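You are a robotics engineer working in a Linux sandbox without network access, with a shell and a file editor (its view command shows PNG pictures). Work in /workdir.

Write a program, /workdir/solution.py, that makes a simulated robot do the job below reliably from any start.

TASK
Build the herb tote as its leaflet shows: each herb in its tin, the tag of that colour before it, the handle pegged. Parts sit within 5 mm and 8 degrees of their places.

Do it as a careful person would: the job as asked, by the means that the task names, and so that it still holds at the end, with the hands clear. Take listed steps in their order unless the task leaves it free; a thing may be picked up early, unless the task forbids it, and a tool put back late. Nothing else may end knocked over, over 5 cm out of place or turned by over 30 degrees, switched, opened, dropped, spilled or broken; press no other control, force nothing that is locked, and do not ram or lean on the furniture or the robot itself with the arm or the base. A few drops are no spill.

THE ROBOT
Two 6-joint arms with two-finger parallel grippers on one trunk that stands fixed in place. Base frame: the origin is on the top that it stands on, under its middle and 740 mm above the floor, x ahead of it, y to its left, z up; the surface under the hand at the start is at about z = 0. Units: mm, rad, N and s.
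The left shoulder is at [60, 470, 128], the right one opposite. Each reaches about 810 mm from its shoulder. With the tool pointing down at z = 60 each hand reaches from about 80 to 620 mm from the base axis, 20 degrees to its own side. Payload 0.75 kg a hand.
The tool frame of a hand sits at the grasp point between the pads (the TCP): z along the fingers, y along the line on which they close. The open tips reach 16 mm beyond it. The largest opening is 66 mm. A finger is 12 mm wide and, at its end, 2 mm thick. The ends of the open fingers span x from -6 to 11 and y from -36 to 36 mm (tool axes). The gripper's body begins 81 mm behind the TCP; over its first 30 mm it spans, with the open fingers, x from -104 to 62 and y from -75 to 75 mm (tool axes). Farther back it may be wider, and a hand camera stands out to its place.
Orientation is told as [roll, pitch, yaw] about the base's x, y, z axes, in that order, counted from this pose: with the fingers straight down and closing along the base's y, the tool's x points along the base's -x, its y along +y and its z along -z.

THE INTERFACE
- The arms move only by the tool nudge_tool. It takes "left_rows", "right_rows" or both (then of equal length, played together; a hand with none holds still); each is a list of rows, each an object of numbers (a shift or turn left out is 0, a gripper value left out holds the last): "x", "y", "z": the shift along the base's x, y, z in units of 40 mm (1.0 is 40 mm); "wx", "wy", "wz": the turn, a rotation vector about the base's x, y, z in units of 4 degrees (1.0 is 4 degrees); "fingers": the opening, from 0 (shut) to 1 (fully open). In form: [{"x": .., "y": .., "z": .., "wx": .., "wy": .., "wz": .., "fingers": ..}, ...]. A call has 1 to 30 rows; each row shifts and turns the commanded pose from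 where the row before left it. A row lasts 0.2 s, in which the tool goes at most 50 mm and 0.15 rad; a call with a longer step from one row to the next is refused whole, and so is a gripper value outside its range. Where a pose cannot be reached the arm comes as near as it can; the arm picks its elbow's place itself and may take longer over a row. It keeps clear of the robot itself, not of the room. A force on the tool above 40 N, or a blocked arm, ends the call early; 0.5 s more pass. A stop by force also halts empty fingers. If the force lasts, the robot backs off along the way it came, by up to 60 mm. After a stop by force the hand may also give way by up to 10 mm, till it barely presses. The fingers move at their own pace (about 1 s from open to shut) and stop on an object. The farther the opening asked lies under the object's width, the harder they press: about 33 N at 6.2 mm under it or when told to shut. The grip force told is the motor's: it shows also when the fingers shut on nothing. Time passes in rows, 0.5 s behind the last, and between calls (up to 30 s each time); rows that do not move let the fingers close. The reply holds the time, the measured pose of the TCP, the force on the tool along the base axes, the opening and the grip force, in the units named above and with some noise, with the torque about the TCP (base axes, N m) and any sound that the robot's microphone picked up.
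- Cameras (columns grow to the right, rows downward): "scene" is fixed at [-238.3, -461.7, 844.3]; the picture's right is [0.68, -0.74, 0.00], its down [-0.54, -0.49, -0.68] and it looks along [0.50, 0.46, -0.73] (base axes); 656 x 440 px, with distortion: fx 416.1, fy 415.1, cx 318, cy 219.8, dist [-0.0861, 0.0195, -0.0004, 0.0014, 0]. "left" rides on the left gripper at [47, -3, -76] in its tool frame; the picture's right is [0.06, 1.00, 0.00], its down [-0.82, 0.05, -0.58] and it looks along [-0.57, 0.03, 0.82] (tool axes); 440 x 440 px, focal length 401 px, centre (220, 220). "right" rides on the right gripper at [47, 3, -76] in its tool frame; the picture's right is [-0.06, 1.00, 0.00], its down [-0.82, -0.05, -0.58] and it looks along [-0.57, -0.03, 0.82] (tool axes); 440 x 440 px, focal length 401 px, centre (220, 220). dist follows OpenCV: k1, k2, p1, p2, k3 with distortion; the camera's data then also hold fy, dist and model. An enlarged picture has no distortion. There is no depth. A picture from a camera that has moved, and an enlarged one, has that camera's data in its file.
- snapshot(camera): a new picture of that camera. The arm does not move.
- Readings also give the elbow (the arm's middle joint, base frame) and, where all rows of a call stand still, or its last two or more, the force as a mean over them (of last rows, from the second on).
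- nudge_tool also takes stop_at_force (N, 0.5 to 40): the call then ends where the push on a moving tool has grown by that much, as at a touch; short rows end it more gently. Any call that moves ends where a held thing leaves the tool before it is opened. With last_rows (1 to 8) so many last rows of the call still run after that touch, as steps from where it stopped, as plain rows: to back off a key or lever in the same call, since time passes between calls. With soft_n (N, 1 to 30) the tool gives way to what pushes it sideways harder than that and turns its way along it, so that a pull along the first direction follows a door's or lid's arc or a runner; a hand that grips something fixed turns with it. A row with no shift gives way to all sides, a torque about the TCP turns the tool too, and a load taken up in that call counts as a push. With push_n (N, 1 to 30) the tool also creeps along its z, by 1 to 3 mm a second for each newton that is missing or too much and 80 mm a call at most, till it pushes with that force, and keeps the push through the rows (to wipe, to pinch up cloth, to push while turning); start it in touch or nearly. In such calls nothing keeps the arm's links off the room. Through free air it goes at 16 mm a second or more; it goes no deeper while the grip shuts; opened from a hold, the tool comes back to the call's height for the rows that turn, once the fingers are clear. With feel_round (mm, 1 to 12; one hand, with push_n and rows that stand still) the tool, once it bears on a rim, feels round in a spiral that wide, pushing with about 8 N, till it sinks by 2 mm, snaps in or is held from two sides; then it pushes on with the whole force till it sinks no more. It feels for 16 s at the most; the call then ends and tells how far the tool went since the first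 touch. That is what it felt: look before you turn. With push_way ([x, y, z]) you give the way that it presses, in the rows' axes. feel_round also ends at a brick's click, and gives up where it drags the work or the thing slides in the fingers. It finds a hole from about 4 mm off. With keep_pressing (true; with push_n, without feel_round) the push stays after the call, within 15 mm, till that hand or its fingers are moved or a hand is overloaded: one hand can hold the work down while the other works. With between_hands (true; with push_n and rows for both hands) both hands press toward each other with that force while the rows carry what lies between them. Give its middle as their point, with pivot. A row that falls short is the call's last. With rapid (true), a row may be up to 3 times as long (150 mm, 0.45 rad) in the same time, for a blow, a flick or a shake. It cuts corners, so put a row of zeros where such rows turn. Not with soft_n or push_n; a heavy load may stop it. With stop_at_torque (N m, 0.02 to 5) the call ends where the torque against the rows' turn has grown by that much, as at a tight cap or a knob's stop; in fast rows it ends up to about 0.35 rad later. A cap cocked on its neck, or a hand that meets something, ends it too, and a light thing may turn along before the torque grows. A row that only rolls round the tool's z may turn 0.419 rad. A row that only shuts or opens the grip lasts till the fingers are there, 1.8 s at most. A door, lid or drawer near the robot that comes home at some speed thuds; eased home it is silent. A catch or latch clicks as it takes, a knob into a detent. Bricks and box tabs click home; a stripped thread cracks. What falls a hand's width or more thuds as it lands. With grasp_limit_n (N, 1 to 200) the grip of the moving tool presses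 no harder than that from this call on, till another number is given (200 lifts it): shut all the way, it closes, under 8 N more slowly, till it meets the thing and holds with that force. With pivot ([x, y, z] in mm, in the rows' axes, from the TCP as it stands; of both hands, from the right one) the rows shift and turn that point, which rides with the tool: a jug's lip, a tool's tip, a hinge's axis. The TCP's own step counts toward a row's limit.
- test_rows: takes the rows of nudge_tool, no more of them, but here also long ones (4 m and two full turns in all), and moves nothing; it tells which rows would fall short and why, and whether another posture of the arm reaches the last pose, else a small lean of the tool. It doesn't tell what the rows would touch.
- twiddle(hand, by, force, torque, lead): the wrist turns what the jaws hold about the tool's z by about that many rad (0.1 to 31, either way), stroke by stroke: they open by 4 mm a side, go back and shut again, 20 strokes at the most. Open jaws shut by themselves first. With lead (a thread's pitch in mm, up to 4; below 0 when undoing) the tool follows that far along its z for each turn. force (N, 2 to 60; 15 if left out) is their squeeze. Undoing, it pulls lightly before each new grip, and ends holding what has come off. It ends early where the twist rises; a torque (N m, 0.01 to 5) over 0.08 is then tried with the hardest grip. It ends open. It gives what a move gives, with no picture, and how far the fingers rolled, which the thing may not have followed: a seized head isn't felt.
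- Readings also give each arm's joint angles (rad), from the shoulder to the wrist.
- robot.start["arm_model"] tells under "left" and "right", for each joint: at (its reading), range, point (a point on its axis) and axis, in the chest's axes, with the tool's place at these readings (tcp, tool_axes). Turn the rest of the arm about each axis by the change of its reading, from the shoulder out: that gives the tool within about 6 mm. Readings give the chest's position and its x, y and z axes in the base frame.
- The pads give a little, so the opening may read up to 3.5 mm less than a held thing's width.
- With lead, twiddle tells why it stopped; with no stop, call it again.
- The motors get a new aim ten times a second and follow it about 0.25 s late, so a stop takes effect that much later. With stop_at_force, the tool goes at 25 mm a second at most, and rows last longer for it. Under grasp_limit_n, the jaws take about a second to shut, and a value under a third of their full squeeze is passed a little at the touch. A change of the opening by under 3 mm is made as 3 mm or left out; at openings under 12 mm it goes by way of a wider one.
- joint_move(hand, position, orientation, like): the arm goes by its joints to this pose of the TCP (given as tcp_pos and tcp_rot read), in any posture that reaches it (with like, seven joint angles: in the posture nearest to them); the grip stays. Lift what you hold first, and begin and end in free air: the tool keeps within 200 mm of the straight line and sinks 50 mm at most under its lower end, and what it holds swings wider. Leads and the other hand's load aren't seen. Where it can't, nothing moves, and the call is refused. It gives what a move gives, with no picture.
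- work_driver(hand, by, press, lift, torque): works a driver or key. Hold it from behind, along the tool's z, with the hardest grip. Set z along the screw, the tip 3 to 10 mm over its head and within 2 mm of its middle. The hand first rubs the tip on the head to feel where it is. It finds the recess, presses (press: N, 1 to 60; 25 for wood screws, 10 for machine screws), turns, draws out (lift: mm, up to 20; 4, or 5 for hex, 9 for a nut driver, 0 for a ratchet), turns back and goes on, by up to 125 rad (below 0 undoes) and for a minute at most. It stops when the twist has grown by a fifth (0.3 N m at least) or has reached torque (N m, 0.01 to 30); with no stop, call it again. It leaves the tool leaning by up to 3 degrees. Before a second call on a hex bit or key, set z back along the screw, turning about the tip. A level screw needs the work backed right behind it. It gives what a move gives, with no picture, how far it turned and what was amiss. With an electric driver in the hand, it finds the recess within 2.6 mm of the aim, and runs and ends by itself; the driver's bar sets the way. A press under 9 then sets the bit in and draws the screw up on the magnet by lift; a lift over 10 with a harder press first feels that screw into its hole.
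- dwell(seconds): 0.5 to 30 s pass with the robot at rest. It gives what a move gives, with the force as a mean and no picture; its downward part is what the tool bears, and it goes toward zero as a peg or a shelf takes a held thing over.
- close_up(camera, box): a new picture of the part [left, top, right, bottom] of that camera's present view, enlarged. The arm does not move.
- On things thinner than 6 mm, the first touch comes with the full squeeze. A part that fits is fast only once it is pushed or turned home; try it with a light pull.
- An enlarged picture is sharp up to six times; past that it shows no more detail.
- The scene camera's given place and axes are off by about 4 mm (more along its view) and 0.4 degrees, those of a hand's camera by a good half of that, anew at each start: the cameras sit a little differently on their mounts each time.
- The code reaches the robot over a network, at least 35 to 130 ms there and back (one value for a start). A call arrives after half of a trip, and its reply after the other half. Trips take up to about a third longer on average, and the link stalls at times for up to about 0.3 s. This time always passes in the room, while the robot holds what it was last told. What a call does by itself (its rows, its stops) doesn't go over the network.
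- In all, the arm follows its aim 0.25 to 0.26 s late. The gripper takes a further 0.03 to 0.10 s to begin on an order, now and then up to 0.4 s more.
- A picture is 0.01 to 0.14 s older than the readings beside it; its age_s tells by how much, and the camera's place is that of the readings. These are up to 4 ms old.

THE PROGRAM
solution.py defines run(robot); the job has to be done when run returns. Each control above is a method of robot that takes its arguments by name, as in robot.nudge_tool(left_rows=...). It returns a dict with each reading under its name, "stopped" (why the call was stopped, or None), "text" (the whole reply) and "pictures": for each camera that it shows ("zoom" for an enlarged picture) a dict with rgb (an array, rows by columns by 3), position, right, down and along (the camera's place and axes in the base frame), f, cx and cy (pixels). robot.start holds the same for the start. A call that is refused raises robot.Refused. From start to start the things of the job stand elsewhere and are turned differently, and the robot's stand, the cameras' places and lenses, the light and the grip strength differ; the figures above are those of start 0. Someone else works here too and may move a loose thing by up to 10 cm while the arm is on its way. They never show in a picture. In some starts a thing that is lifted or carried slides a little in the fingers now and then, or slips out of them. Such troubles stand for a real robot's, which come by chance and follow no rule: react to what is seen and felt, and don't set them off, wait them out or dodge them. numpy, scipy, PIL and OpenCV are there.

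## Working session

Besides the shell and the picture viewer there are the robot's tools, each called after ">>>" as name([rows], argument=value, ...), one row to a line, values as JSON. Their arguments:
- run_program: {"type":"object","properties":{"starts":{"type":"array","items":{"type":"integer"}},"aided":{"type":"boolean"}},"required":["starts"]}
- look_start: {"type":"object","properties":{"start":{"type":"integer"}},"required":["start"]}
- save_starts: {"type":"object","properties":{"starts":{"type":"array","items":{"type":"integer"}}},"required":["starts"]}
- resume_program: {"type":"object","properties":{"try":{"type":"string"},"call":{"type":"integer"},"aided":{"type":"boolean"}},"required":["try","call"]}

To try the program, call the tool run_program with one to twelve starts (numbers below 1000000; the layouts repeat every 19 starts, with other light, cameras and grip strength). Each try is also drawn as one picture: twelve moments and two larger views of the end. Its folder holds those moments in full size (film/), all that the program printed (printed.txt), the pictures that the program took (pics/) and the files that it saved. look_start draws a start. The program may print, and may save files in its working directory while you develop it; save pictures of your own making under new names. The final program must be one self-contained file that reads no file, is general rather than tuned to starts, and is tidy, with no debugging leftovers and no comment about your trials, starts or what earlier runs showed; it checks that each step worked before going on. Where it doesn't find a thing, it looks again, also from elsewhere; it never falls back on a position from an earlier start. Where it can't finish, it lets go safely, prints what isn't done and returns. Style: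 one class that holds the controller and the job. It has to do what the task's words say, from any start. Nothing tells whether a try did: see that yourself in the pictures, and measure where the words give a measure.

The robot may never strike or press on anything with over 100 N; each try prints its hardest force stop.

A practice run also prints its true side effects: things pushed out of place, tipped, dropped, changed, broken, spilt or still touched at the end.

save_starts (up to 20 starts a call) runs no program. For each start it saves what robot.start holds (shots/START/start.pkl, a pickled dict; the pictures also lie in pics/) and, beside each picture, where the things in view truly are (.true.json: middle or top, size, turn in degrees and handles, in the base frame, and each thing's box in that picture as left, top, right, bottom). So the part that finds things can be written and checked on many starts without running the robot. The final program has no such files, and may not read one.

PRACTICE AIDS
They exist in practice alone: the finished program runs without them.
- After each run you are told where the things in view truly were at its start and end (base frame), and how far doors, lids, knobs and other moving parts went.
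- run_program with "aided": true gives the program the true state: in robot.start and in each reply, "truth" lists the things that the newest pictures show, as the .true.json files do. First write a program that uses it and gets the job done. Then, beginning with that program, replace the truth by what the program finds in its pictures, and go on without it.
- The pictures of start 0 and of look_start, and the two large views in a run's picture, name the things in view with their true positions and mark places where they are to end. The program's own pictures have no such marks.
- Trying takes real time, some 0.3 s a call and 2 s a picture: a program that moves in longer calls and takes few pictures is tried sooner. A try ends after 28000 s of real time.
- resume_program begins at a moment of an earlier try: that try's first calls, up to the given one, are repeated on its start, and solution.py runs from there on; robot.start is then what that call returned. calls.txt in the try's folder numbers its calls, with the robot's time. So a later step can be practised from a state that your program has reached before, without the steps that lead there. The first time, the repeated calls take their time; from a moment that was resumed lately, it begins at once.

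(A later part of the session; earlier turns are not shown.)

View /workdir/view/a.png

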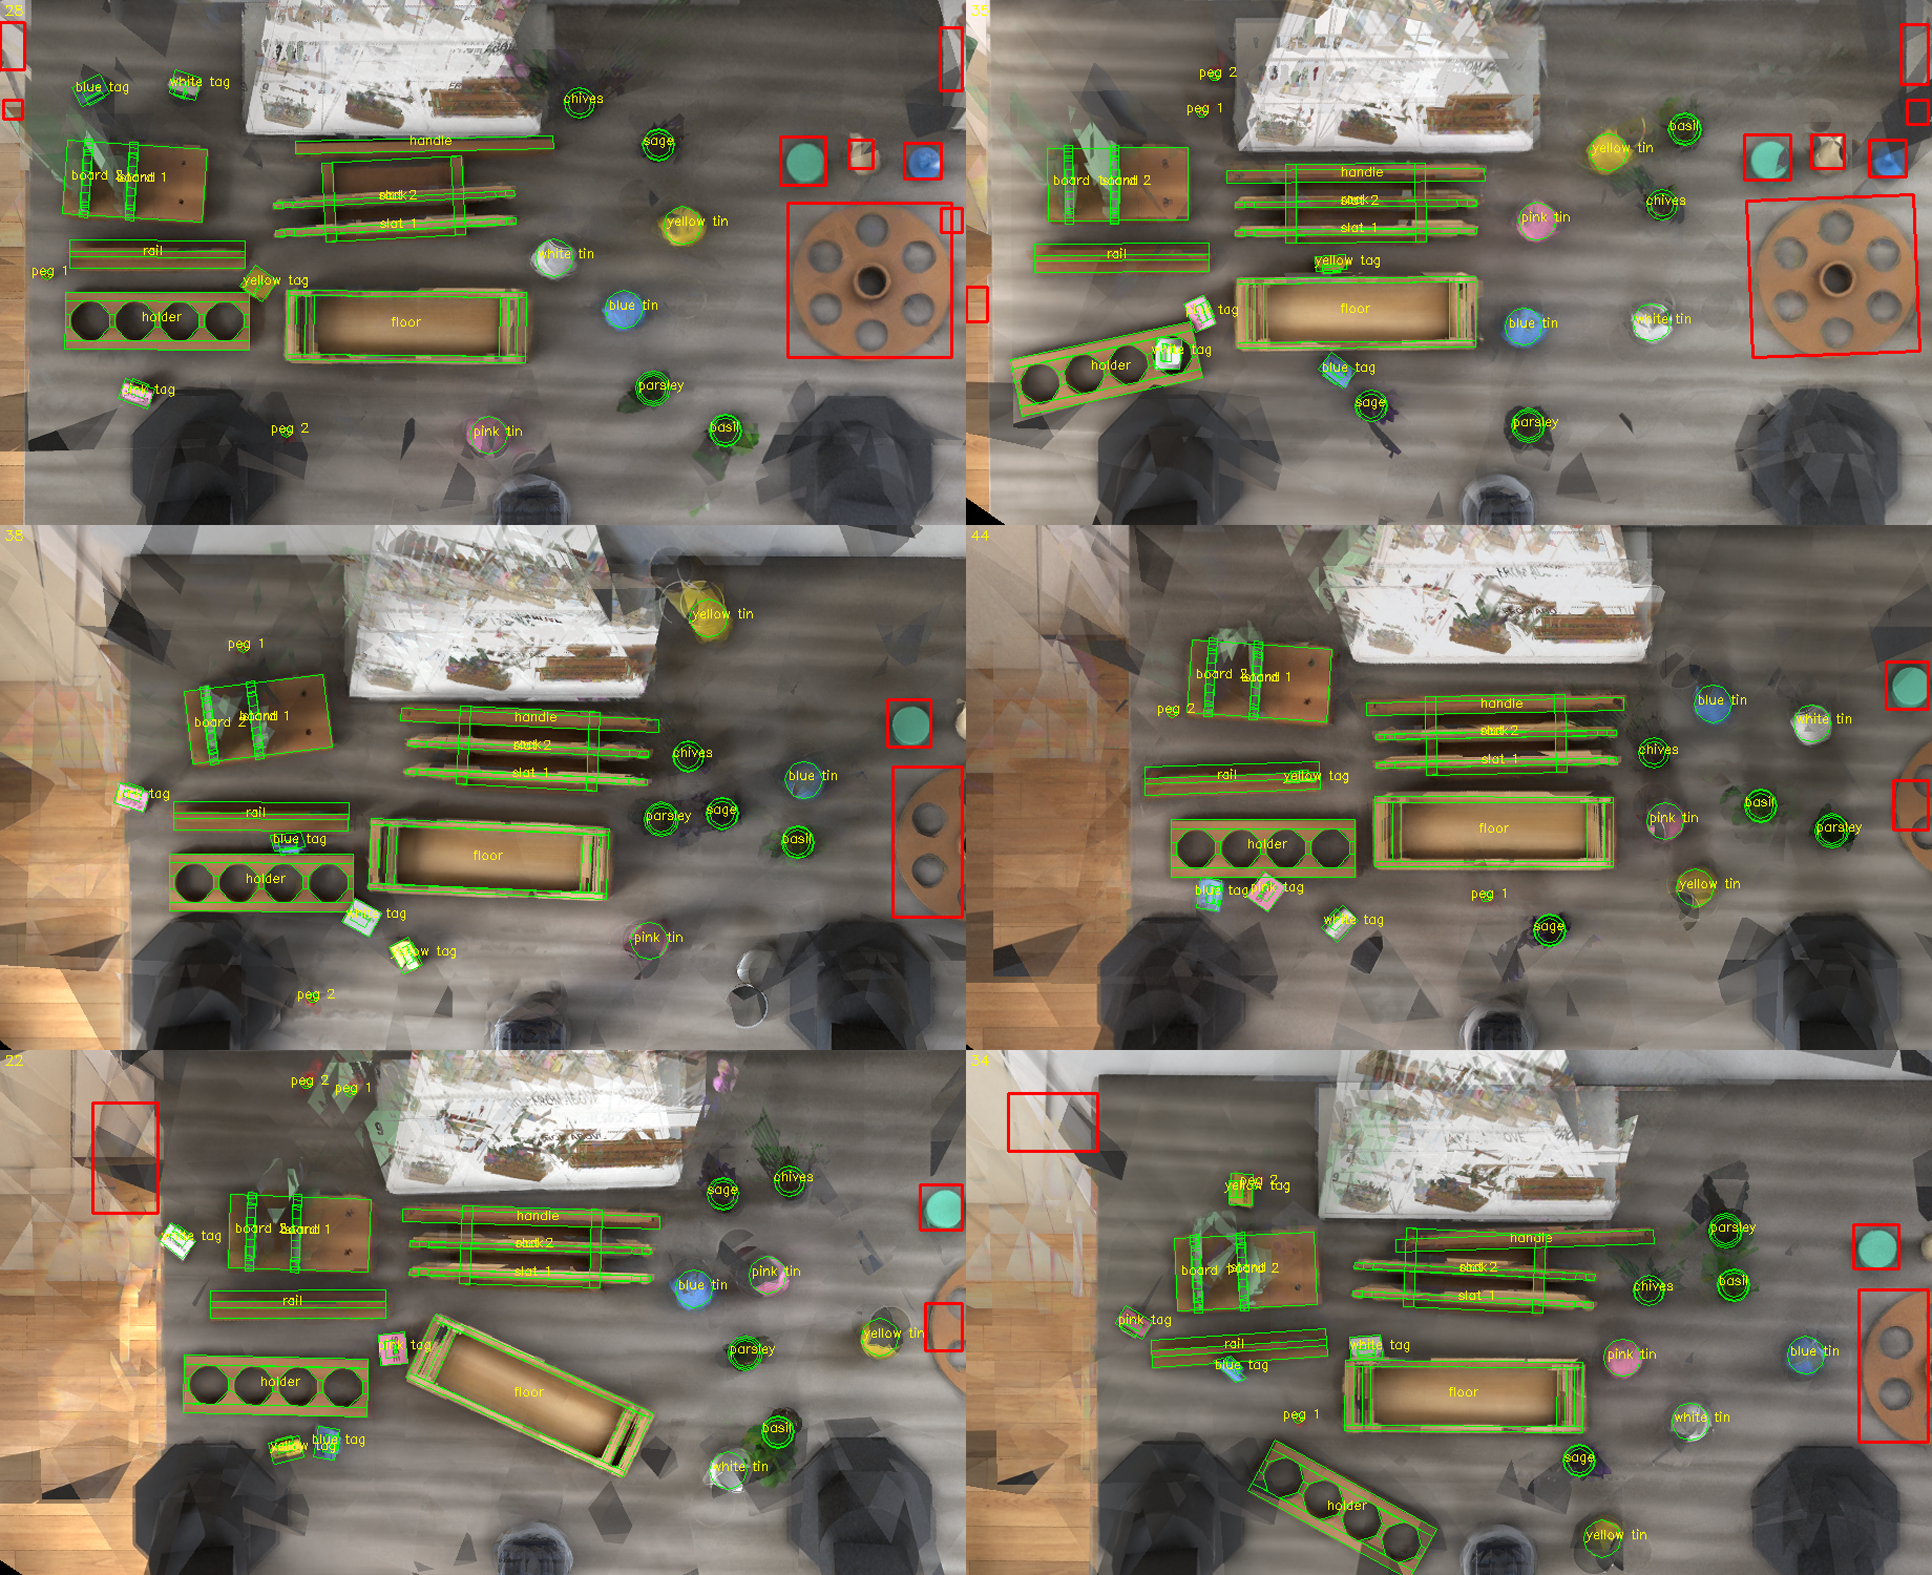

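```bash
cd /workdir; wc -l src/*; cat src/00_head.py src/10_solids.py src/15_parts.py
```

```text
   106 src/00_head.py
   120 src/10_solids.py
   111 src/15_parts.py
    19 src/17_colours.py
    71 src/18_grasps.py
    64 src/19_places.py
   182 src/20_arm.py
   111 src/25_world.py
    69 src/30_camera.py
   139 src/35_survey.py
   147 src/40_fit.py
   210 src/45_find.py
   173 src/50_plan.py
   177 src/55_track.py
   232 src/60_handle.py
   109 src/70_job.py
  2040 total
"""Builds the herb tote with two arms, from camera pictures and joint readings.

Lengths are in mm and angles in rad. Poses are 4 x 4 matrices in the base frame.
"""
import functools
import itertools
from types import SimpleNamespace as Record

import cv2
import numpy as np
from scipy.spatial import ConvexHull
from scipy.spatial.transform import Rotation

HANDS = ("left", "right")
OTHER = {"left": "right", "right": "left"}
SIDE = {"left": 1.0, "right": -1.0}
X, Y, Z = np.eye(3)

SHOULDER = {hand: np.array([60.0, 470.0 * SIDE[hand], 128.0]) for hand in HANDS}
UPPER_ARM, FOREARM, HAND_LENGTH = np.array([59.55, 0.0, 300.0]), 300.0, 199.8
JOINT_LOW = np.array([-2.6, -1.6, 0.42, -2.98, 0.16, -2.98])
JOINT_HIGH = np.array([2.6, 1.18, 2.85, 2.98, 2.15, 2.98])
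FULL_OPENING, TIP = 66.0, 17.0
SWING = np.array([400, 400, 320, 110, 200, 50])  # about how many mm a radian of each joint moves the hand

# A soft joint rests SAG * load behind its aim, give or take PLAY + PLAY_GAIN * |load|.
SAG = np.array([0.0, -2.6, -2.4, -11.0, -7.0, 0.0]) * 1e-3
PLAY = np.array([2.3, 3.8, 4.5, 2.8, 3.0, 2.8]) * 1e-3
PLAY_GAIN = np.array([0.0, 1.4, 0.4, 0.0, 0.0, 0.0]) * 1e-3

REST = {hand: np.array([0.3 * SIDE[hand], -0.5, 1.6, 0.0, 1.7, 0.0]) for hand in HANDS}
# Where the left camera goes to survey its half of the table (x, y, z), and the spot that it faces (x, y).
SURVEY = np.array([(200, 560, 430, 480, 380), (230, 420, 430, 330, 650), (180, 330, 430, 430, 80),
                   (380, 100, 420, 380, 420), (330, 60, 430, 400, 20), (130, 60, 420, 140, 0),
                   (130, 220, 430, 130, 200), (300, 260, 450, 300, 260), (470, 300, 440, 600, 280),
                   (480, 470, 430, 620, 500), (420, 420, 450, 180, 340), (330, 480, 450, 330, 480),
                   (400, 660, 430, 470, 680), (170, 640, 430, 180, 640), (290, 230, 400, 70, 300)], float)
AIM_DOUBT = 0.002  # how far a camera's aim may still be off after calibration
LEAFLET_ZONE, LEAFLET_FACING = np.array([590.0, 70.0, 130.0]), np.array([-0.866, 0.0, 0.5])


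def require(condition, trouble):
    if not condition:
        raise RuntimeError(trouble)


def unit(v):
    return v / np.maximum(np.linalg.norm(v, axis=-1, keepdims=True), 1e-12)


def joined(records):
    return Record(**{key: np.concatenate([vars(record)[key] for record in records]) for key in vars(records[0])})


def chosen_rows(record, rows):
    return Record(**{key: value[rows] for key, value in vars(record).items()})


def skew(v):
    x, y, z = np.moveaxis(np.asarray(v, float), -1, 0)
    zero = np.zeros_like(x)
    return np.stack([zero, -z, y, z, zero, -x, -y, x, zero], -1).reshape(x.shape + (3, 3))


def spin(vector):
    """The rotation matrices of rotation vectors."""
    angle = np.maximum(np.linalg.norm(vector, axis=-1), 1e-12)[..., None, None]
    cross = skew(vector) / angle
    return np.eye(3) + np.sin(angle) * cross + (1 - np.cos(angle)) * cross @ cross


def about(axis, angle):
    return spin(np.multiply.outer(angle, axis))


def spin_of(rotation):
    return Rotation.from_matrix(rotation).as_rotvec()


def pose(position=(0, 0, 0), rotation=np.eye(3)):
    position = np.asarray(position, float)
    result = np.zeros(np.broadcast_shapes(position.shape[:-1], rotation.shape[:-2]) + (4, 4))
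    result[..., :3, :3], result[..., :3, 3], result[..., 3, 3] = rotation, position, 1
    return result


def inverse(frame):
    back = np.swapaxes(frame[..., :3, :3], -1, -2)
    return pose(-(back @ frame[..., :3, 3:])[..., 0], back)


def apply(frame, points):
    return points @ np.swapaxes(frame[..., :3, :3], -1, -2) + (
        frame[:3, 3] if frame.ndim == 2 else frame[..., None, :3, 3])


def moved(frame, step):
    """A pose shifted by step[:3] and turned about its own origin by step[3:], in base axes."""
    return pose(frame[..., :3, 3] + step[..., :3], spin(step[..., 3:]) @ frame[..., :3, :3])


def step_between(start, end):
    turn = spin_of(end[..., :3, :3] @ np.swapaxes(start[..., :3, :3], -1, -2))
    return np.concatenate([end[..., :3, 3] - start[..., :3, 3], turn], -1)


# -------------------------------------------------------------------- solids

def box(x, y, z):
    return np.array(list(itertools.product(x, y, z)), float)


def ring(radius, z, sides=12):
    angle = np.arange(sides) * 2 * np.pi / sides
    return np.stack([radius * np.cos(angle), radius * np.sin(angle), np.full(sides, float(z))], 1)


def drum(radius, low, high, top=None):
    return np.vstack([ring(radius, low), ring(radius if top is None else top, high)])


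def convex(points):
    """A convex solid: its corners, its planes (padded to one count) and the ends of its edges."""
    hull = ConvexHull(points)
    _, first, face = np.unique(hull.equations.round(2) + 0.0, axis=0, return_index=True, return_inverse=True)
    ridges = [np.delete(hull.simplices[a], k) for a, beside in enumerate(hull.neighbors)
              for k, b in enumerate(beside) if a < b and face[a] != face[b]]
    return Record(corners=points[hull.vertices], planes=np.resize(hull.equations[first], (max(14, len(first)), 4)),
                  ridges=points[np.array(ridges)])


def dots_on(solids, spacing):
    """Points along the edges of solids."""
    dots = [np.linspace(a, b, int(np.linalg.norm(b - a) / spacing) + 2)
            for solid in solids for a, b in solid.ridges]
    return np.unique(np.vstack(dots).round(2), axis=0)


def balls_in(corners, cell):
    """Balls (x, y, z, radius) that fill a box."""
    low, size = corners.min(0), np.ptp(corners, axis=0)
    count = np.ceil(size / cell).astype(int)
    centres = low + (box(*map(range, count)) + 0.5) * size / count
    return np.c_[centres, np.full(len(centres), 0.43 * np.linalg.norm(size / count))]


def gather(placed):
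    """Arrays for quick tests, from (owner, pose, solid) entries."""
    planes, low, high = [], [], []
    for _, frame, solid in placed:
        normals, corners = solid.planes[:, :3] @ frame[:3, :3].T, apply(frame, solid.corners)
        planes.append(np.c_[normals, solid.planes[:, 3] - normals @ frame[:3, 3]])
        low.append(corners.min(0))
        high.append(corners.max(0))
    return Record(owners=[entry[0] for entry in placed], planes=np.array(planes, np.float32).reshape(-1, 14, 4),
                  low=np.reshape(low, (-1, 3)), high=np.reshape(high, (-1, 3)))


def gaps(world, points, radii, enough=25.0):
    """For each set of balls, its least distance from the solids of a world, up to `enough`."""
    result = np.full(points.shape[:-1], enough, np.float32)
    flat, least = np.ascontiguousarray(points.reshape(-1, 3).T, np.float32), result.reshape(-1)
    radii = np.broadcast_to(radii, result.shape).reshape(-1).astype(np.float32)
    low, high = flat - (radii + enough), flat + (radii + enough)
    for k in np.flatnonzero(((world.low < high.max(1)) & (world.high > low.min(1))).all(1)):
        near = np.flatnonzero(low[2] < world.high[k, 2])
        for axis in (1, 0):
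            near = near[(low[axis, near] < world.high[k, axis]) & (high[axis, near] > world.low[k, axis])]
        if len(near):
            sides = np.maximum(world.planes[k, :, :3] @ flat[:, near] + world.planes[k, :, 3:], -99)
            outside = np.maximum(world.low[k, :, None] - flat[:, near], flat[:, near] - world.high[k, :, None])
            bounds = np.linalg.norm(np.maximum(outside, 0), axis=0)
            distance = np.maximum(sides.max(0), np.where(bounds > 0, bounds, -99))
            least[near] = np.minimum(least[near], distance - radii[near])
    return result.min(-1)


def hidden(world, eye, points, slack=0.0):
    """Which points the solids, shrunk by `slack`, hide from the eye."""
    result = np.zeros(len(points), bool)
    rays = (eye - points).astype(np.float32)
    middle, radius = (world.low + world.high) / 2, np.linalg.norm(world.high - world.low, axis=1) / 2
    along = np.clip((middle - eye) @ unit(-rays).T, 0, np.linalg.norm(rays, axis=1))
    miss = ((middle - eye) ** 2).sum(1)[:, None] - 2 * along * ((middle - eye) @ unit(-rays).T) + along ** 2
    for k, close in enumerate(miss < radius[:, None] ** 2):
        near = np.flatnonzero(close & ~result)
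        if len(near):
            normals = world.planes[k, :, :3]
            depth, rate = normals @ points[near].T + world.planes[k, :, 3:] + slack, normals @ rays[near].T
            cross = -depth / np.where(np.abs(rate) < 1e-6, 1e-6, rate)
            enter = np.where(rate <= -1e-6, cross, 0).max(0)
            leave = np.where(rate > -1e-6, cross, 1).min(0)
            result[near] = np.maximum(enter, 0) < np.minimum(leave, 1)
    return result


# -------------------------------------------------------------------- the robot's shape

def finger_piece(*sections):
    """A stretch of the finger on the +y side of the shut gripper, from (z, x range, y range) cuts."""
    return convex(np.vstack([box(x, y, (z,)) for z, x, y in sections]))


FINGER_CUTS = ((TIP, (-1, 8), (0, 1.8)), (0, (-9, 13), (1.5, 9.5)), (-30, (-22, 20), (4, 24.5)),
               (-45, (-27, 28), (5.5, 28)), (-68, (-21, 21), (7.5, 28)))
FINGER = [finger_piece(a, b) for a, b in zip(FINGER_CUTS, FINGER_CUTS[1:])]
FINGER_DOTS = dots_on(FINGER, 7.0)
# Boxes of the arm: index of the link frame, corners, size of the balls that stand for the box.
ARM_BOXES = ((1, box((-22, 22), (-50, 50), (-25, 75)), 60), (1, box((-17, 17), (-22, 22), (75, 270)), 50),
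             (1, box((-22, 85), (-50, 50), (265, 328)), 60), (2, box((-24, 24), (-52, 52), (-25, 80)), 55),
             (2, box((-20, 20), (-24, 24), (80, 215)), 48), (3, box((-26, 26), (-36, 36), (-90, 22)), 40),
             (4, box((-30, 30), (-33, 33), (0, 75)), 40), (5, box((-40, 16), (-22, 22), (-132, -96)), 30),
             (5, box((-22, 22), (-75, 75), (-96, -68)), 22), (5, box((22, 63), (-12, 12), (-98, -72)), 21),
             (5, box((-112, -62), (-22, 22), (-135, -90)), 26), (5, box((-62, -40), (-16, 16), (-132, -112)), 32))
ARM_SOLIDS = [(link, convex(corners)) for link, corners, _ in ARM_BOXES]
ARM_BALLS = [(link, balls_in(corners, cell)) for link, corners, cell in ARM_BOXES]
HAND_BALLS = np.vstack([balls for link, balls in ARM_BALLS if link == 5])
FOOT = [convex(drum(106, 0, 22)), convex(drum(68, 22, 82)), convex(drum(60, 82, 150)),
        convex(box((-205, -60), (-48, 48), (0, 72)))]
TRUNK = [convex(drum(47, 0, 50)), convex(drum(40, 50, 115)),
         convex(np.vstack([ring(27, 90), ring(28, 580) - 160 * X])), convex(box((-190, -60), (-60, 60), (580, 760)))]
TABLE = convex(box((-400, 900), (-1200, 1200), (-200, 0)))
UNSEEN = [convex(box((x, 900), (-1200, 1200), (0, z))) for x, z in ((-100, 175), (370, 285), (690, 1200))]
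OUTSKIRTS = [convex(box((200, 900), y, (0, 290))) for y in ((-1200, -640), (780, 1200))]
CLUTTER_HEIGHT = 75.0


# -------------------------------------------------------------------- the parts

def depth_in(solids, points):
    """How deep points lie in a set of solids; negative outside."""
    return -np.min([(points @ solid.planes[:, :3].T + solid.planes[:, 3]).max(-1) for solid in solids], axis=0)


def creases(solids, spacing, least):
    """Points and directions along those edges that remain when solids are joined; at least so many to an edge."""
    rows, turn = [], (np.arange(24) + 0.5) * np.pi / 12
    for a, b in np.concatenate([solid.ridges for solid in solids]):
        along, count = unit(b - a), max(least, round(np.linalg.norm(b - a) / spacing))
        across = unit(np.cross(along, np.eye(3)[np.abs(along).argmin()]))
        points = a + np.outer((np.arange(count) + 0.5) / count, b - a)
        inside = (depth_in(solids, points[:, None] + 0.5 * about(along, turn) @ across) > 0).mean(1)
        rows += [np.r_[point, along] for point in points[(np.abs(inside - 0.5) > 0.1) & (inside < 0.95)]]
    rows = np.array(rows)
    return rows[np.unique(rows[:, :3].round(), axis=0, return_index=True)[1]]


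def circle(radius, z, x=0.0, count=24):
    points = ring(radius, 0, count)
    return np.hstack([points + (x, 0, z), np.cross(Z, points) / radius])


def shape(colours, rests, pieces, circles=(), outline=(), spacing=6.0, least=1, block=False):
    """A part's model: convex solids, sharp edges, and the (z, radius) outline of a round one.

    Each of its rests is a rotation vector, a height above the table, and the level at which it shows best.
    """
    solids, corners = [convex(piece) for piece in pieces], np.vstack(pieces)
    middle, size = (corners.min(0) + corners.max(0)) / 2, np.ptp(corners, axis=0)
    edged = [convex(corners)] if block else solids
    core = middle + size * np.random.default_rng(0).uniform(-0.5, 0.5, (1500, 3))
    return Record(colours=colours.split(), rests=rests, solids=solids, corners=corners, middle=middle, size=size,
                  dots=dots_on(edged, 9.0), core=core[depth_in(solids, core) > 0][:150],
                  outline=np.reshape(outline, (-1, 2)), bulk=gather([(None, np.eye(4), solid) for solid in solids]),
                  edges=np.vstack(([] if len(outline) else [creases(edged, spacing, least)]) + list(circles)))


def both(piece, axis):
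    return [piece, piece * (1 - 2 * axis)]


def slab(half, *corners):
    """A prism, 2 * half thick along x, from its (y, z) corners."""
    return np.array([(x, y, z) for x in (-half, half) for y, z in corners], float)


def web(x):
    """The holder's wood between two holes."""
    wedge = np.vstack([box((x - half, x + half), (y,), (0, 16)) for half, y in ((3.75, 9), (22, 28))])
    return [np.clip(piece, -131.5, 131.5) for piece in both(wedge, Y) + [box((x - 3.75, x + 3.75), (-9, 9), (0, 16))]]


def plug(colours, top, radius):
    """A herb: its root ball, and its leaves as an upright ellipsoid."""
    cuts = [(76 + (top - 76) * height, radius * width) for height, width in ((0, 0.8), (0.4, 1), (0.6, 1), (0.85, 0.75), (1, 0.3))]
    leaves = [drum(lower, low, high, upper) for (low, lower), (high, upper) in zip(cuts, cuts[1:])]
    return shape("soil " + colours, [(UPRIGHT, 0, 70)] + lying(Y, 22), [drum(19, 0, 76, 22)] + leaves,
                 [circle(19, 0)], np.linspace((5, 19.2), (70, 21.8), 14))


def lying(axis, level):
    return [(side * np.pi / 2 * axis, 0, level) for side in (1, -1)]


def kind_of(name):
    return name.rstrip(" 12")


UPRIGHT, TAG_THICKNESS = 0 * Z, 3.0
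SLOT_X, SLAT_Y, TIN_X, PEG_X = 151.5, 43.0, (-96.0, -32.0, 32.0, 96.0), 167.5
DECK, NOTCH_Z, HOLE_Z = 14.0, 53.5, 193.25
COLOURS, HERBS = ("blue", "pink", "yellow", "white"), ("basil", "sage", "chives", "parsley")
SHAPES = {
    "floor": shape("pine", [(UPRIGHT, 0, 30)],
                   [box((-158, 158), (-42, 42), (0, DECK))] + both(box((-170, 170), (42, 50), (0, 36)), Y)
                   + both(box((158, 170), (-42, 42), (0, 36)), X) + both(box((133, 145), (-42, 42), (DECK, 36)), X)),
    "holder": shape("brown", [(UPRIGHT, 0, 14)], both(box((-131.5, 131.5), (28, 41), (0, 16)), Y)
                    + [piece for x in range(-128, 129, 64) for piece in web(x)],
                    [circle(28.25, 16, x) for x in TIN_X], block=True),
    "board": shape("green", [(UPRIGHT, 5, 60)] + lying(Y, 10),
                   [box((-6, 6), (-41, 41), (0, 24)), box((-6, 6), (-56, 56), (24, NOTCH_Z)),
                             box((-6, 6), (-38.5, 38.5), (NOTCH_Z, 74)),
                             slab(6, (-34, 74), (34, 74), (21.2, 185), (-21.2, 185)),
                             slab(6, (-21, 201.5), (21, 201.5), (21, 212), (13, 220), (-13, 220), (-21, 212))]
                   + both(box((-6, 6), (47.5, 56), (NOTCH_Z, 74)), Y) + both(box((-6, 6), (10, 21), (185, 201.5)), Y)),
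    "slat": shape("pine", [(UPRIGHT, 5, 34)] + lying(X, 7),
                  [box((-172, 172), (-4, 4), (12, 34)), box((-145, 145), (-4, 4), (0, 12))]
                  + both(box((159, 172), (-4, 4), (0, 12)), X), least=4),
    "handle": shape("brown", [(UPRIGHT, 19, 31), (UPRIGHT, 0, 12), (np.pi / 2 * X, 0, 16)],
                    [box((-184, 184), (-9, 9), (-7, 7))],
                    [circle(4.4, z, x, 20) for x in (-PEG_X, PEG_X) for z in (-7, 7)], least=11),
    "peg": shape("red", [(UPRIGHT, 0, 30), (np.pi * X, 0, 14)] + lying(1.1 * Y, 7),
                 [drum(3.45, 0, 22), drum(7, 22, 37), drum(7, 37, 40, 5)],
                 [circle(1.8, 0, count=6), circle(6.9, 22, count=16), circle(5, 40, count=16)],
                 [(z, 3.45) for z in range(5, 21, 2)] + [(z, 7) for z in range(23, 37, 2)]),
    "stand": shape("brown pine", [(UPRIGHT, 0, 24)], [box((-100, 100), (-52, 52), (0, 26))]),
    "rail": shape("brown", [(UPRIGHT, 0, 6)], [box((-125, 125), (-20, 20), (0, 7)), box((-125, 125), (-4, 4), (7, 33))]),
    "rack": shape("brown", [(UPRIGHT, 0, 6)], [box((-100, 100), (-56, 56), (0, 5))] + both(box((85, 100), (-56, 56), (5, 19)), X)),
    "basil": plug("basil", 126, 23.5), "sage": plug("sage", 132, 23),
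    "chives": plug("chives blossom", 148, 21.5), "parsley": plug("parsley", 124, 24.5)}
for colour in COLOURS:
    shades = "yellow lemon" if colour == "yellow" else colour
    SHAPES[colour + " tin"] = shape(shades, [(UPRIGHT, 0, 14), (np.pi / 2 * Y, 0, 30)], [drum(26.5, 0, 80)], [circle(26, 0), circle(26.3, 77.3), circle(25.3, 80)],
                                    [(z, 26) for z in range(6, 76, 5)])
    SHAPES[colour + " tag"] = shape(shades, [(-2.3 * X, 0, 18)],
                                    [box((-22, 22), (-TAG_THICKNESS, 0), (-19, 19)), box((-12, 12), (0, 13), (1.8, 4.8)),
                                     box((-12, 12), (10.5, 13), (-11, 1.8))], spacing=3.0)
```

```bash
cd /workdir; cat src/18_grasps.py src/19_places.py src/20_arm.py
```

```text
# -------------------------------------------------------------------- the ways to hold a part

def pinch(points, axis, width, bite, cost=0.0, round_one=False):
    """Tool poses, in a part's frame, that close along an axis on these points, the tips `bite` beyond them."""
    side = np.cross(axis, Z if axis[2] == 0 else X)
    turns = about(axis, np.radians(np.arange(0, 360, 15 if round_one else 10))) @ np.c_[side, axis, np.cross(side, axis)]
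    turns = about(Z, np.radians(np.arange(0, 360, 15)))[:, None] @ turns if round_one else [turns, turns * [-1, -1, 1]]
    tools = np.vstack([pose(point, np.reshape(turns, (-1, 3, 3))) @ pose((-2.5, 0, bite - TIP)) for point in points])
    return Record(tool=tools, width=np.full(len(tools), float(width)), cost=np.full(len(tools), cost))


def hand_balls(opening, load=None):
    """The gripper, and the dots of what it carries, as balls in the tool's frame."""
    fingers = FINGER_DOTS + opening / 2 * Y
    dots = np.vstack([fingers, fingers * [1, -1, 1]] + ([] if load is None else [load]))
    return np.vstack([np.c_[dots, np.zeros(len(dots))], HAND_BALLS + [0, 0, 0, 2]])


def hand_solids(tool, opening):
    fingers = [tool @ pose(side * min(opening, FULL_OPENING) / 2 * Y, np.diag([1, side, 1])) for side in (1, -1)]
    return ([(None, tool, solid) for link, solid in ARM_SOLIDS if link == 5]
            + [(None, finger, solid) for finger in fingers for solid in FINGER])


def hand_gaps(world, tools, openings, enough=12.0):
    """The least distance of the gripper from a world, for each tool pose with its opening."""
    result = np.zeros(len(tools))
    for opening in np.unique(openings):
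        balls, chosen = hand_balls(min(opening, FULL_OPENING)), openings == opening
        result[chosen] = gaps(world, apply(tools[chosen], balls[:, :3]), balls[:, 3], enough)
    return result


@functools.cache
def grasps_of(kind):
    """All grasps of a part that the gripper can take without touching it elsewhere.

    On their way the fingers have to clear a span, over a depth: more than the width where leaves are in between.
    """
    grasps = joined(PINCHES[kind.split()[-1]])
    grasps.span = np.maximum(grasps.width, 50.0 * (kind in HERBS))
    grasps.depth = np.full(len(grasps.width), 50.0 * (kind in HERBS))
    for back, wider, least in ((0, 1, -1), (0, 10, 1.5), (3, 10, 1.5), (8, 10, 1.5), (20, 10, 1.5), (STANDOFF, 66, 4)):
        gap = hand_gaps(SHAPES[kind].bulk, grasps.tool @ pose(-back * Z), grasps.span + wider, 5)
        grasps = chosen_rows(grasps, gap > least)
    return grasps


STANDOFF, RETREAT, LIFT, HOVER = 55.0, 45.0, 40.0, 14.0
PLAYS, RELEASE = (16.0, 8.0), 6.0  # how much wider than a part the fingers open to take it, and to let it go
LEAVES_GIVE = 4.0  # a potted herb yields so far to a finger that brushes it
HANDOVER = 4.0  # its cost, against that of awkward postures and narrow gaps
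PINCHES = {
    "holder": [pinch([8 * Z], X, 8.8, 5), pinch([(x, 0, 8) for x in (-64, 64)], X, 8.8, 5, 3)],
    "board": [pinch([211 * Z], X, 12, 7, 0.5), pinch([165 * Z], X, 12, 12), pinch([120 * Z], X, 12, 8, 0.5),
              pinch([202 * Z], Y, 42, 9, 1)],
    "tin": [pinch([68 * Z, 50 * Z], Y, 52, 9, round_one=True), pinch([25 * Z], Y, 52, 9, 1, True)],
    "slat": [pinch([(x, 0, 30)], Y, 8, bite, abs(x) / 20 + 1.5 * (bite < 6))
             for x in (-64, -8, 0, 8, 64) for bite in (4, 7)] + [pinch([(x, 0, 17) for x in (-70, 0, 70)], Z, 34, 2, 2)],
    "handle": [pinch([(x, 0, 0)], axis, width, 6, abs(x) / 30) for x in (-70, -35, 0, 35, 70)
               for axis, width in ((Y, 18), (Z, 14))],
    "peg": [pinch([33 * Z], Y, 14, 6, round_one=True), pinch([34.5 * Z], Y, 14, 4, 1, True), pinch([26 * Z], Y, 14, 5, 1, True),
            pinch([12 * Z], Y, 6.9, 5, 2, True)],
    "tag": [pinch([(0, -1.5, z) for z in (-12, 0, 12)], X, 44, 6), pinch([(0, -1.5, 13.5), (0, -1.5, -14)], Y, 3, 4.5, 1),
            pinch([(x, -1.5, z) for x in (-17, 17) for z in (-8, 11)], Y, 3, 4, 2),
            pinch([(x, -1.5, 0) for x in (-13, 0, 13)], Z, 38, 6, 0.5), pinch([(0, 11, -2)], X, 24, 5, 1)]}
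PINCHES.update(dict.fromkeys(HERBS, [pinch([67 * Z], Y, 43.5, 7, round_one=True), pinch([56 * Z], Y, 43, 8, 0.5, True),
                                     pinch([28 * Z], Y, 41, 8, 1, True)]))
GRIP = {"tin": 20, **dict.fromkeys(HERBS, 13)}  # the squeeze in N for what is soft


# -------------------------------------------------------------------- the leaflet

def stage(spots, mouths, end, hover, back=Z, start=np.eye(4), board=None):
    """A straight push, against the direction `back`, of a part whose spots have to fit into openings.

    Distances count from the pose `start`: the part waits at `hover`, meets an opening at each mouth and stops at `end`.
    An opening in an end board gives way, as that board can lean.
    """
    return Record(spots=np.array(spots, float), mouths=mouths, end=end, hover=hover, back=back, start=start, board=board)


def way_in(stages, cost=0.0):
    moves = [each.start @ pose(distance * each.back) for each in stages
             for distance in (each.hover, each.mouths[0], (each.mouths[0] + each.end) / 2, each.end)]
    return Record(stages=stages, moves=np.array([pose(35 * Z) @ moves[0]] + moves), cost=cost)


def lowering(spots, mouths, drops):
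    """The ways of a part that goes straight down and may be let go at any of these heights."""
    return [way_in([stage(spots, mouths, drop, mouths[0] + HOVER)], 0.15 * (drop - drops[0])) for drop in drops]


def threading(end):
    """The handle goes slanted over one board into the other's hole, is levelled, and is drawn back into the first."""
    hole = pose((end * SLOT_X, 0, 1.25))
    slanted = hole @ pose(rotation=about(Y, end * SLANT)) @ pose(-end * SLOT_X * X)
    return way_in([stage([end * 182 * X], (38.5,), -45, 50, -end * X, slanted, BOARDS[end > 0]),
                   stage([-end * 182 * X], (38.5,), 0, 45, end * X, pose(1.25 * Z), BOARDS[end < 0])])


def fitting(base, at, play, turns, ways, feature=(0, 0, 0)):
    """Where a part belongs: at a spot of its base, or midway between the same feature of two bases.

    It has so much play there, and looks the same after any of the turns.
    """
    return Record(base=base, at=np.array(at, float), play=play, turns=pose(rotation=turns), ways=ways,
                  feature=np.array(feature, float))


SLANT, LEAN = 0.125, 9.0  # how the handle is tilted to thread it; how far its holes sway as the boards lean
PEG_HOLES, STROKES = np.outer((-PEG_X, PEG_X), X), (14, -13, 12, -11, 10, -9, 8, -6, 3, 0)
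ONE_WAY, TWO_WAYS, ANY_WAY = (about(Z, np.arange(count) * 2 * np.pi / count) for count in (1, 2, 24))
BOARDS, SLATS, PEGS = ((kind + " 1", kind + " 2") for kind in ("board", "slat", "peg"))
TINS, TAGS = (tuple(colour + kind for colour in COLOURS) for kind in (" tin", " tag"))
STEPS = (("holder",), BOARDS, TINS, HERBS, SLATS, TAGS, ("handle",), PEGS)
PLACES = {"holder": fitting(("floor",), DECK * Z, 1, TWO_WAYS, lowering(box((-120, 120), (-41, 41), (0,)), (22,), (0, 3)))}
for name, x in zip(BOARDS, (-SLOT_X, SLOT_X)):
    PLACES[name] = fitting(("floor",), (x, 0, DECK), 0.5, TWO_WAYS, lowering([-25 * Y, 25 * Y], (22,), (0,)))
for name, x in zip(TINS, TIN_X):
    PLACES[name] = fitting(("holder",), x * X, 1.5, ANY_WAY, lowering([0 * Z], (16,), (0, 6)))
for name, tin in zip(HERBS, TINS):
    PLACES[name] = fitting((tin,), 4 * Z, 1.5, ANY_WAY, lowering([0 * Z], (76,), (20, 26, 34, 44)))
for name, y in zip(SLATS, (SLAT_Y, -SLAT_Y)):
    PLACES[name] = fitting(BOARDS, -12 * Z, 0.5, TWO_WAYS,
                           lowering([(x, 0, 8) for x in (-SLOT_X, SLOT_X)], (32.5, 20.5), (0, 8, 14)), (0, y, NOTCH_Z))
for name, x in zip(TAGS, TIN_X):
    PLACES[name] = fitting(("slat 2",), (x, -5.25, 32.2), 1.2, ONE_WAY, lowering([(0, 5, -10)], (21, 13), (0, 5)))
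PLACES["handle"] = fitting(BOARDS, -1.25 * Z, 0.8, np.vstack([TWO_WAYS, TWO_WAYS @ about(X, np.pi)]),
                           [threading(-1), threading(1)], HOLE_Z * Z)
for name, x in zip(PEGS, (-PEG_X, PEG_X)):
    PLACES[name] = fitting(("handle",), (x, 0, -15), 0.6, ANY_WAY, lowering([0 * Z], (22,), (0, 5, 10, 14)))
SEARCH_ORDER = BOARDS + SLATS + ("holder", "handle", "stand", "rack", "rail") + TINS + HERBS + TAGS + PEGS
class ToteBuilder:
    """The controller and the job."""

    def __init__(self, robot):
        self.robot = robot
        self.random = np.random.default_rng(0)
        self.offset = {hand: np.zeros(6) for hand in HANDS}
        self.shift = {hand: np.zeros(3) for hand in HANDS}
        self.shoulder = dict(SHOULDER)
        self.told, self.read, self.width, self.aim = {}, {}, {}, {}
        self.take_readings(robot.start)
        self.way = {hand: np.zeros(6) for hand in HANDS}
        for hand in HANDS:
            self.aim[hand] = self.read[hand] + self.lead(hand, self.read[hand], np.zeros(6))
        self.parts, self.held, self.troubles, self.room, self.built = {}, {}, {}, [], []
        self.given_mount = {"scene": np.eye(4)}
        for hand in HANDS:
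            self.given_mount[hand] = inverse(self.tool(hand)) @ self.given_pose(robot.start["pictures"][hand])
        self.mount = dict(self.given_mount)
        self.lens = {camera: robot.start["pictures"][camera] for camera in self.mount}

    # ---------------------------------------------------------------- kinematics

    def links(self, hand, q):
        """The frames of turret, upper arm, forearm, wrist fork, wrist and tool."""
        shifts = (self.shoulder[hand], 0 * Z, UPPER_ARM, FOREARM * Z, 0 * Z, HAND_LENGTH * Z)
        frames = []
        for index, (shift, axis) in enumerate(zip(shifts, (Z, Y, Y, Z, Y, Z))):
            joint = pose(shift, about(axis, q[..., index]))
            frames.append(frames[-1] @ joint if frames else joint)
        return frames

    def tool(self, hand, q=None):
        return self.links(hand, self.joints(hand) if q is None else q)[-1]

    def motors(self, hand, told):
        return self.solve(hand, pose(self.shift[hand] + self.shoulder[hand] - SHOULDER[hand]) @ told)

    def joints(self, hand):
        return self.read[hand] + self.offset[hand]

    def solve(self, hand, tool):
        """The joint angles for tool poses; a pose beyond reach gives a stretched arm."""
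        wrist = tool[..., :3, 3] - HAND_LENGTH * tool[..., :3, 2] - self.shoulder[hand]
        upper, crook = np.linalg.norm(UPPER_ARM), np.arctan2(UPPER_ARM[0], UPPER_ARM[2])
        cosine = ((wrist ** 2).sum(-1) - upper ** 2 - FOREARM ** 2) / (2 * upper * FOREARM)
        bend = np.arccos(np.clip(cosine, -1, 1))
        turret = np.arctan2(wrist[..., 1], wrist[..., 0])
        lean = np.arctan2(np.hypot(wrist[..., 0], wrist[..., 1]), wrist[..., 2])
        lean = lean - np.arctan2(FOREARM * np.sin(bend), upper + FOREARM * np.cos(bend))
        rest = about(Y, -lean - bend) @ about(Z, -turret) @ tool[..., :3, :3]
        return np.stack([turret, lean - crook, bend + crook,
                         np.arctan2(rest[..., 1, 2], rest[..., 0, 2]),
                         np.arccos(np.clip(rest[..., 2, 2], -1, 1)),
                         np.arctan2(rest[..., 2, 1], -rest[..., 2, 0])], -1)

    def leeway(self, hand, q):
        """How far the joints are from their nearest limit; negative beyond it."""
        read = q - self.offset[hand]
        return np.minimum(read - JOINT_LOW, JOINT_HIGH - read).min(-1)

    def jacobian(self, hand, q, point):
        frames = self.links(hand, q)
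        axes = np.array([frame[:3, k] for frame, k in zip(frames, (2, 1, 1, 2, 1, 2))])
        origins = np.array([frame[:3, 3] for frame in frames])
        return np.hstack([np.cross(axes, point - origins), axes]).T

    def lead(self, hand, q, way):
        """By how much the aim has to lead the joints while they move that way."""
        frames = self.links(hand, q)
        elbow, wrist, tool = frames[2][..., :3, 3], frames[3][..., :3, 3], frames[5]
        masses = ((0.8, 0.3 * SHOULDER[hand] + 0.7 * elbow, 1), (0.32, 0.67 * elbow + 0.33 * wrist, 2),
                  (0.41, 0.2 * elbow + 0.8 * wrist, 3),
                  (0.9, wrist + 85 * tool[..., :3, 2] - 12 * tool[..., :3, 0], 5))
        load = np.zeros(q.shape)
        for joint, (frame, k) in enumerate(zip(frames, (2, 1, 1, 2, 1, 2))):
            moment = sum(mass * (at - frame[..., :3, 3]) for mass, at, last in masses if last >= joint)
            load[..., joint] = 9.81e-3 * (moment[..., 0] * frame[..., 1, k] - moment[..., 1] * frame[..., 0, k])
        return SAG * load + way * (PLAY + PLAY_GAIN * np.abs(load))

    # ---------------------------------------------------------------- motion

    def call(self, name, **arguments):
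        reply = getattr(self.robot, name)(**arguments)
        if "left_tcp_pos" in reply:
            self.take_readings(reply)
        return reply

    def take_readings(self, reply):
        for hand in HANDS:
            turn = Rotation.from_euler("xyz", reply[hand + "_tcp_rot"]).as_matrix() @ np.diag([-1, 1, -1])
            self.told[hand] = pose(reply[hand + "_tcp_pos"], turn)
            self.read[hand] = self.motors(hand, self.told[hand])
            self.width[hand] = reply[hand + "_gripper_width"]

    def send(self, hand, aims):
        """Plays a list of joint aims as rows. Tells whether all of them ran."""
        start = self.aim[hand]
        chain = [start]
        for aim in aims:
            step = step_between(*self.tool(hand, np.array([chain[-1], aim])))
            count = int(max(np.linalg.norm(step[:3]) / 46, np.linalg.norm(step[3:]) / 0.14)) + 1
            chain += list(np.linspace(chain[-1], aim, count + 1)[1:])
        tools = self.tool(hand, np.array(chain))
        steps = step_between(tools[:-1], tools[1:]) / np.repeat([40, np.radians(4)], 3)
        rows = [dict(zip(("x", "y", "z", "wx", "wy", "wz"), step.tolist())) for step in steps]
        for first in range(0, len(rows), 30):
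            reply = self.call("nudge_tool", **{hand + "_rows": rows[first:first + 30]})
            if reply["stopped"] or "reach" in reply["text"]:
                self.aim[hand] = self.read[hand].copy()
                return False
        self.aim[hand] = chain[-1]
        return True

    def follow(self, hand, path, pace=36.0, learn=0.6):
        """Moves along joint waypoints, at most `pace` mm a row, making up for sag and friction."""
        points = np.vstack([self.joints(hand), path])
        steps = np.diff(points, axis=0)
        lengths = np.abs(steps) @ SWING
        lengths = np.maximum(lengths, 260 * np.abs(steps).max(1)) / pace
        marks = np.r_[0, np.cumsum(lengths + 1e-9)]
        count = int(np.ceil(marks[-1] * 1.2))
        share = np.arange(1, count + 1) / count
        along = marks[-1] * (share - 0.06 * np.sin(2 * np.pi * share))
        wanted = np.stack([np.interp(along, marks, points[:, j]) for j in range(6)], 1) - self.offset[hand]
        leads = [self.lead(hand, wanted, way) for way in (-1, 1)]
        at, aim, way, driven, aims = self.read[hand], self.aim[hand], self.way[hand], np.zeros(6, bool), []
        for q, down, up in zip(wanted, *leads):
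            moving = np.abs(q - at) > 1.5e-4
            way, at = np.where(moving, np.sign(q - at), way), np.where(moving, q, at)
            aim, driven = np.where(moving, q + np.where(way > 0, up, down), aim), driven | moving
            aims.append(aim)
        if not self.send(hand, aims + aims[-1:]):
            return False
        self.way[hand] = way
        now = self.read[hand]
        self.aim[hand] = aim + learn * driven * (now + self.lead(hand, now, way) - aim)
        return True

    def settle(self, hand, goal, points, within=0.6, tries=6, loose=0 * Z):
        """Brings points of the tool to where they are at a goal pose, moving only joints worth their friction."""
        point, squash = apply(goal, points.mean(0)), np.eye(3) - 0.85 * np.outer(loose, loose)
        levers = np.vstack([squash @ np.c_[np.eye(3), -skew(arm)] for arm in apply(goal, points) - point])
        weight = np.linalg.cholesky(levers.T @ levers / len(points) + np.diag(np.repeat([0, 200], 3))).T
        for attempt in range(tries + 1):
            q = self.joints(hand)
            error = weight @ step_between(self.tool(hand) @ pose(points.mean(0)), goal @ pose(points.mean(0)))
            if np.linalg.norm(error) < within or attempt == tries or (attempt > 1 and np.linalg.norm(error) > 5):
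                break
            jacobian = weight @ self.jacobian(hand, q, point)
            reach = np.linalg.norm(jacobian, axis=0)
            best, change = error @ error, None
            for chosen in map(np.array, itertools.product((False, True), repeat=6)):
                used = jacobian * chosen
                step = np.linalg.solve(used.T @ used + np.eye(6), used.T @ error)
                doubt = chosen * reach * np.where(step * self.way[hand] > 0, 1.0e-3, 1.4e-3)
                cost = np.sum((used @ step - error) ** 2) + doubt @ doubt
                if cost < best - 1e-9:
                    best, change = cost, step
            if change is None or not self.follow(hand, [q + change]):
                break
        return np.linalg.norm(error)

    def line(self, hand, start, end, spacing=8.0):
        """Joint waypoints along the straight way between two tool poses."""
        step = step_between(start, end)
        count = int(max(np.linalg.norm(step[:3]), 150 * np.linalg.norm(step[3:])) / spacing) + 1
        return self.solve(hand, moved(start, np.arange(1, count + 1)[:, None] / count * step))

    def glide(self, hand, goal, pace=14.0, learn=0.6):
        return self.follow(hand, self.line(hand, self.tool(hand), goal), pace, learn)

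    def set_fingers(self, hand, opening, squeeze=200):
        """Opens or shuts a hand; with that many newtons at most."""
        if abs(min(opening, FULL_OPENING) - self.width[hand]) > 2:
            rows = [{"fingers": float(min(opening / FULL_OPENING, 1))}, {}, {}]
            self.call("nudge_tool", **{hand + "_rows": rows}, grasp_limit_n=squeeze)

    def relax(self, hand):
        """Takes the strain out of the joints, so that the arm neither presses nor springs away."""
        self.send(hand, [self.read[hand] + self.lead(hand, self.read[hand], np.zeros(6))] * 2)
```

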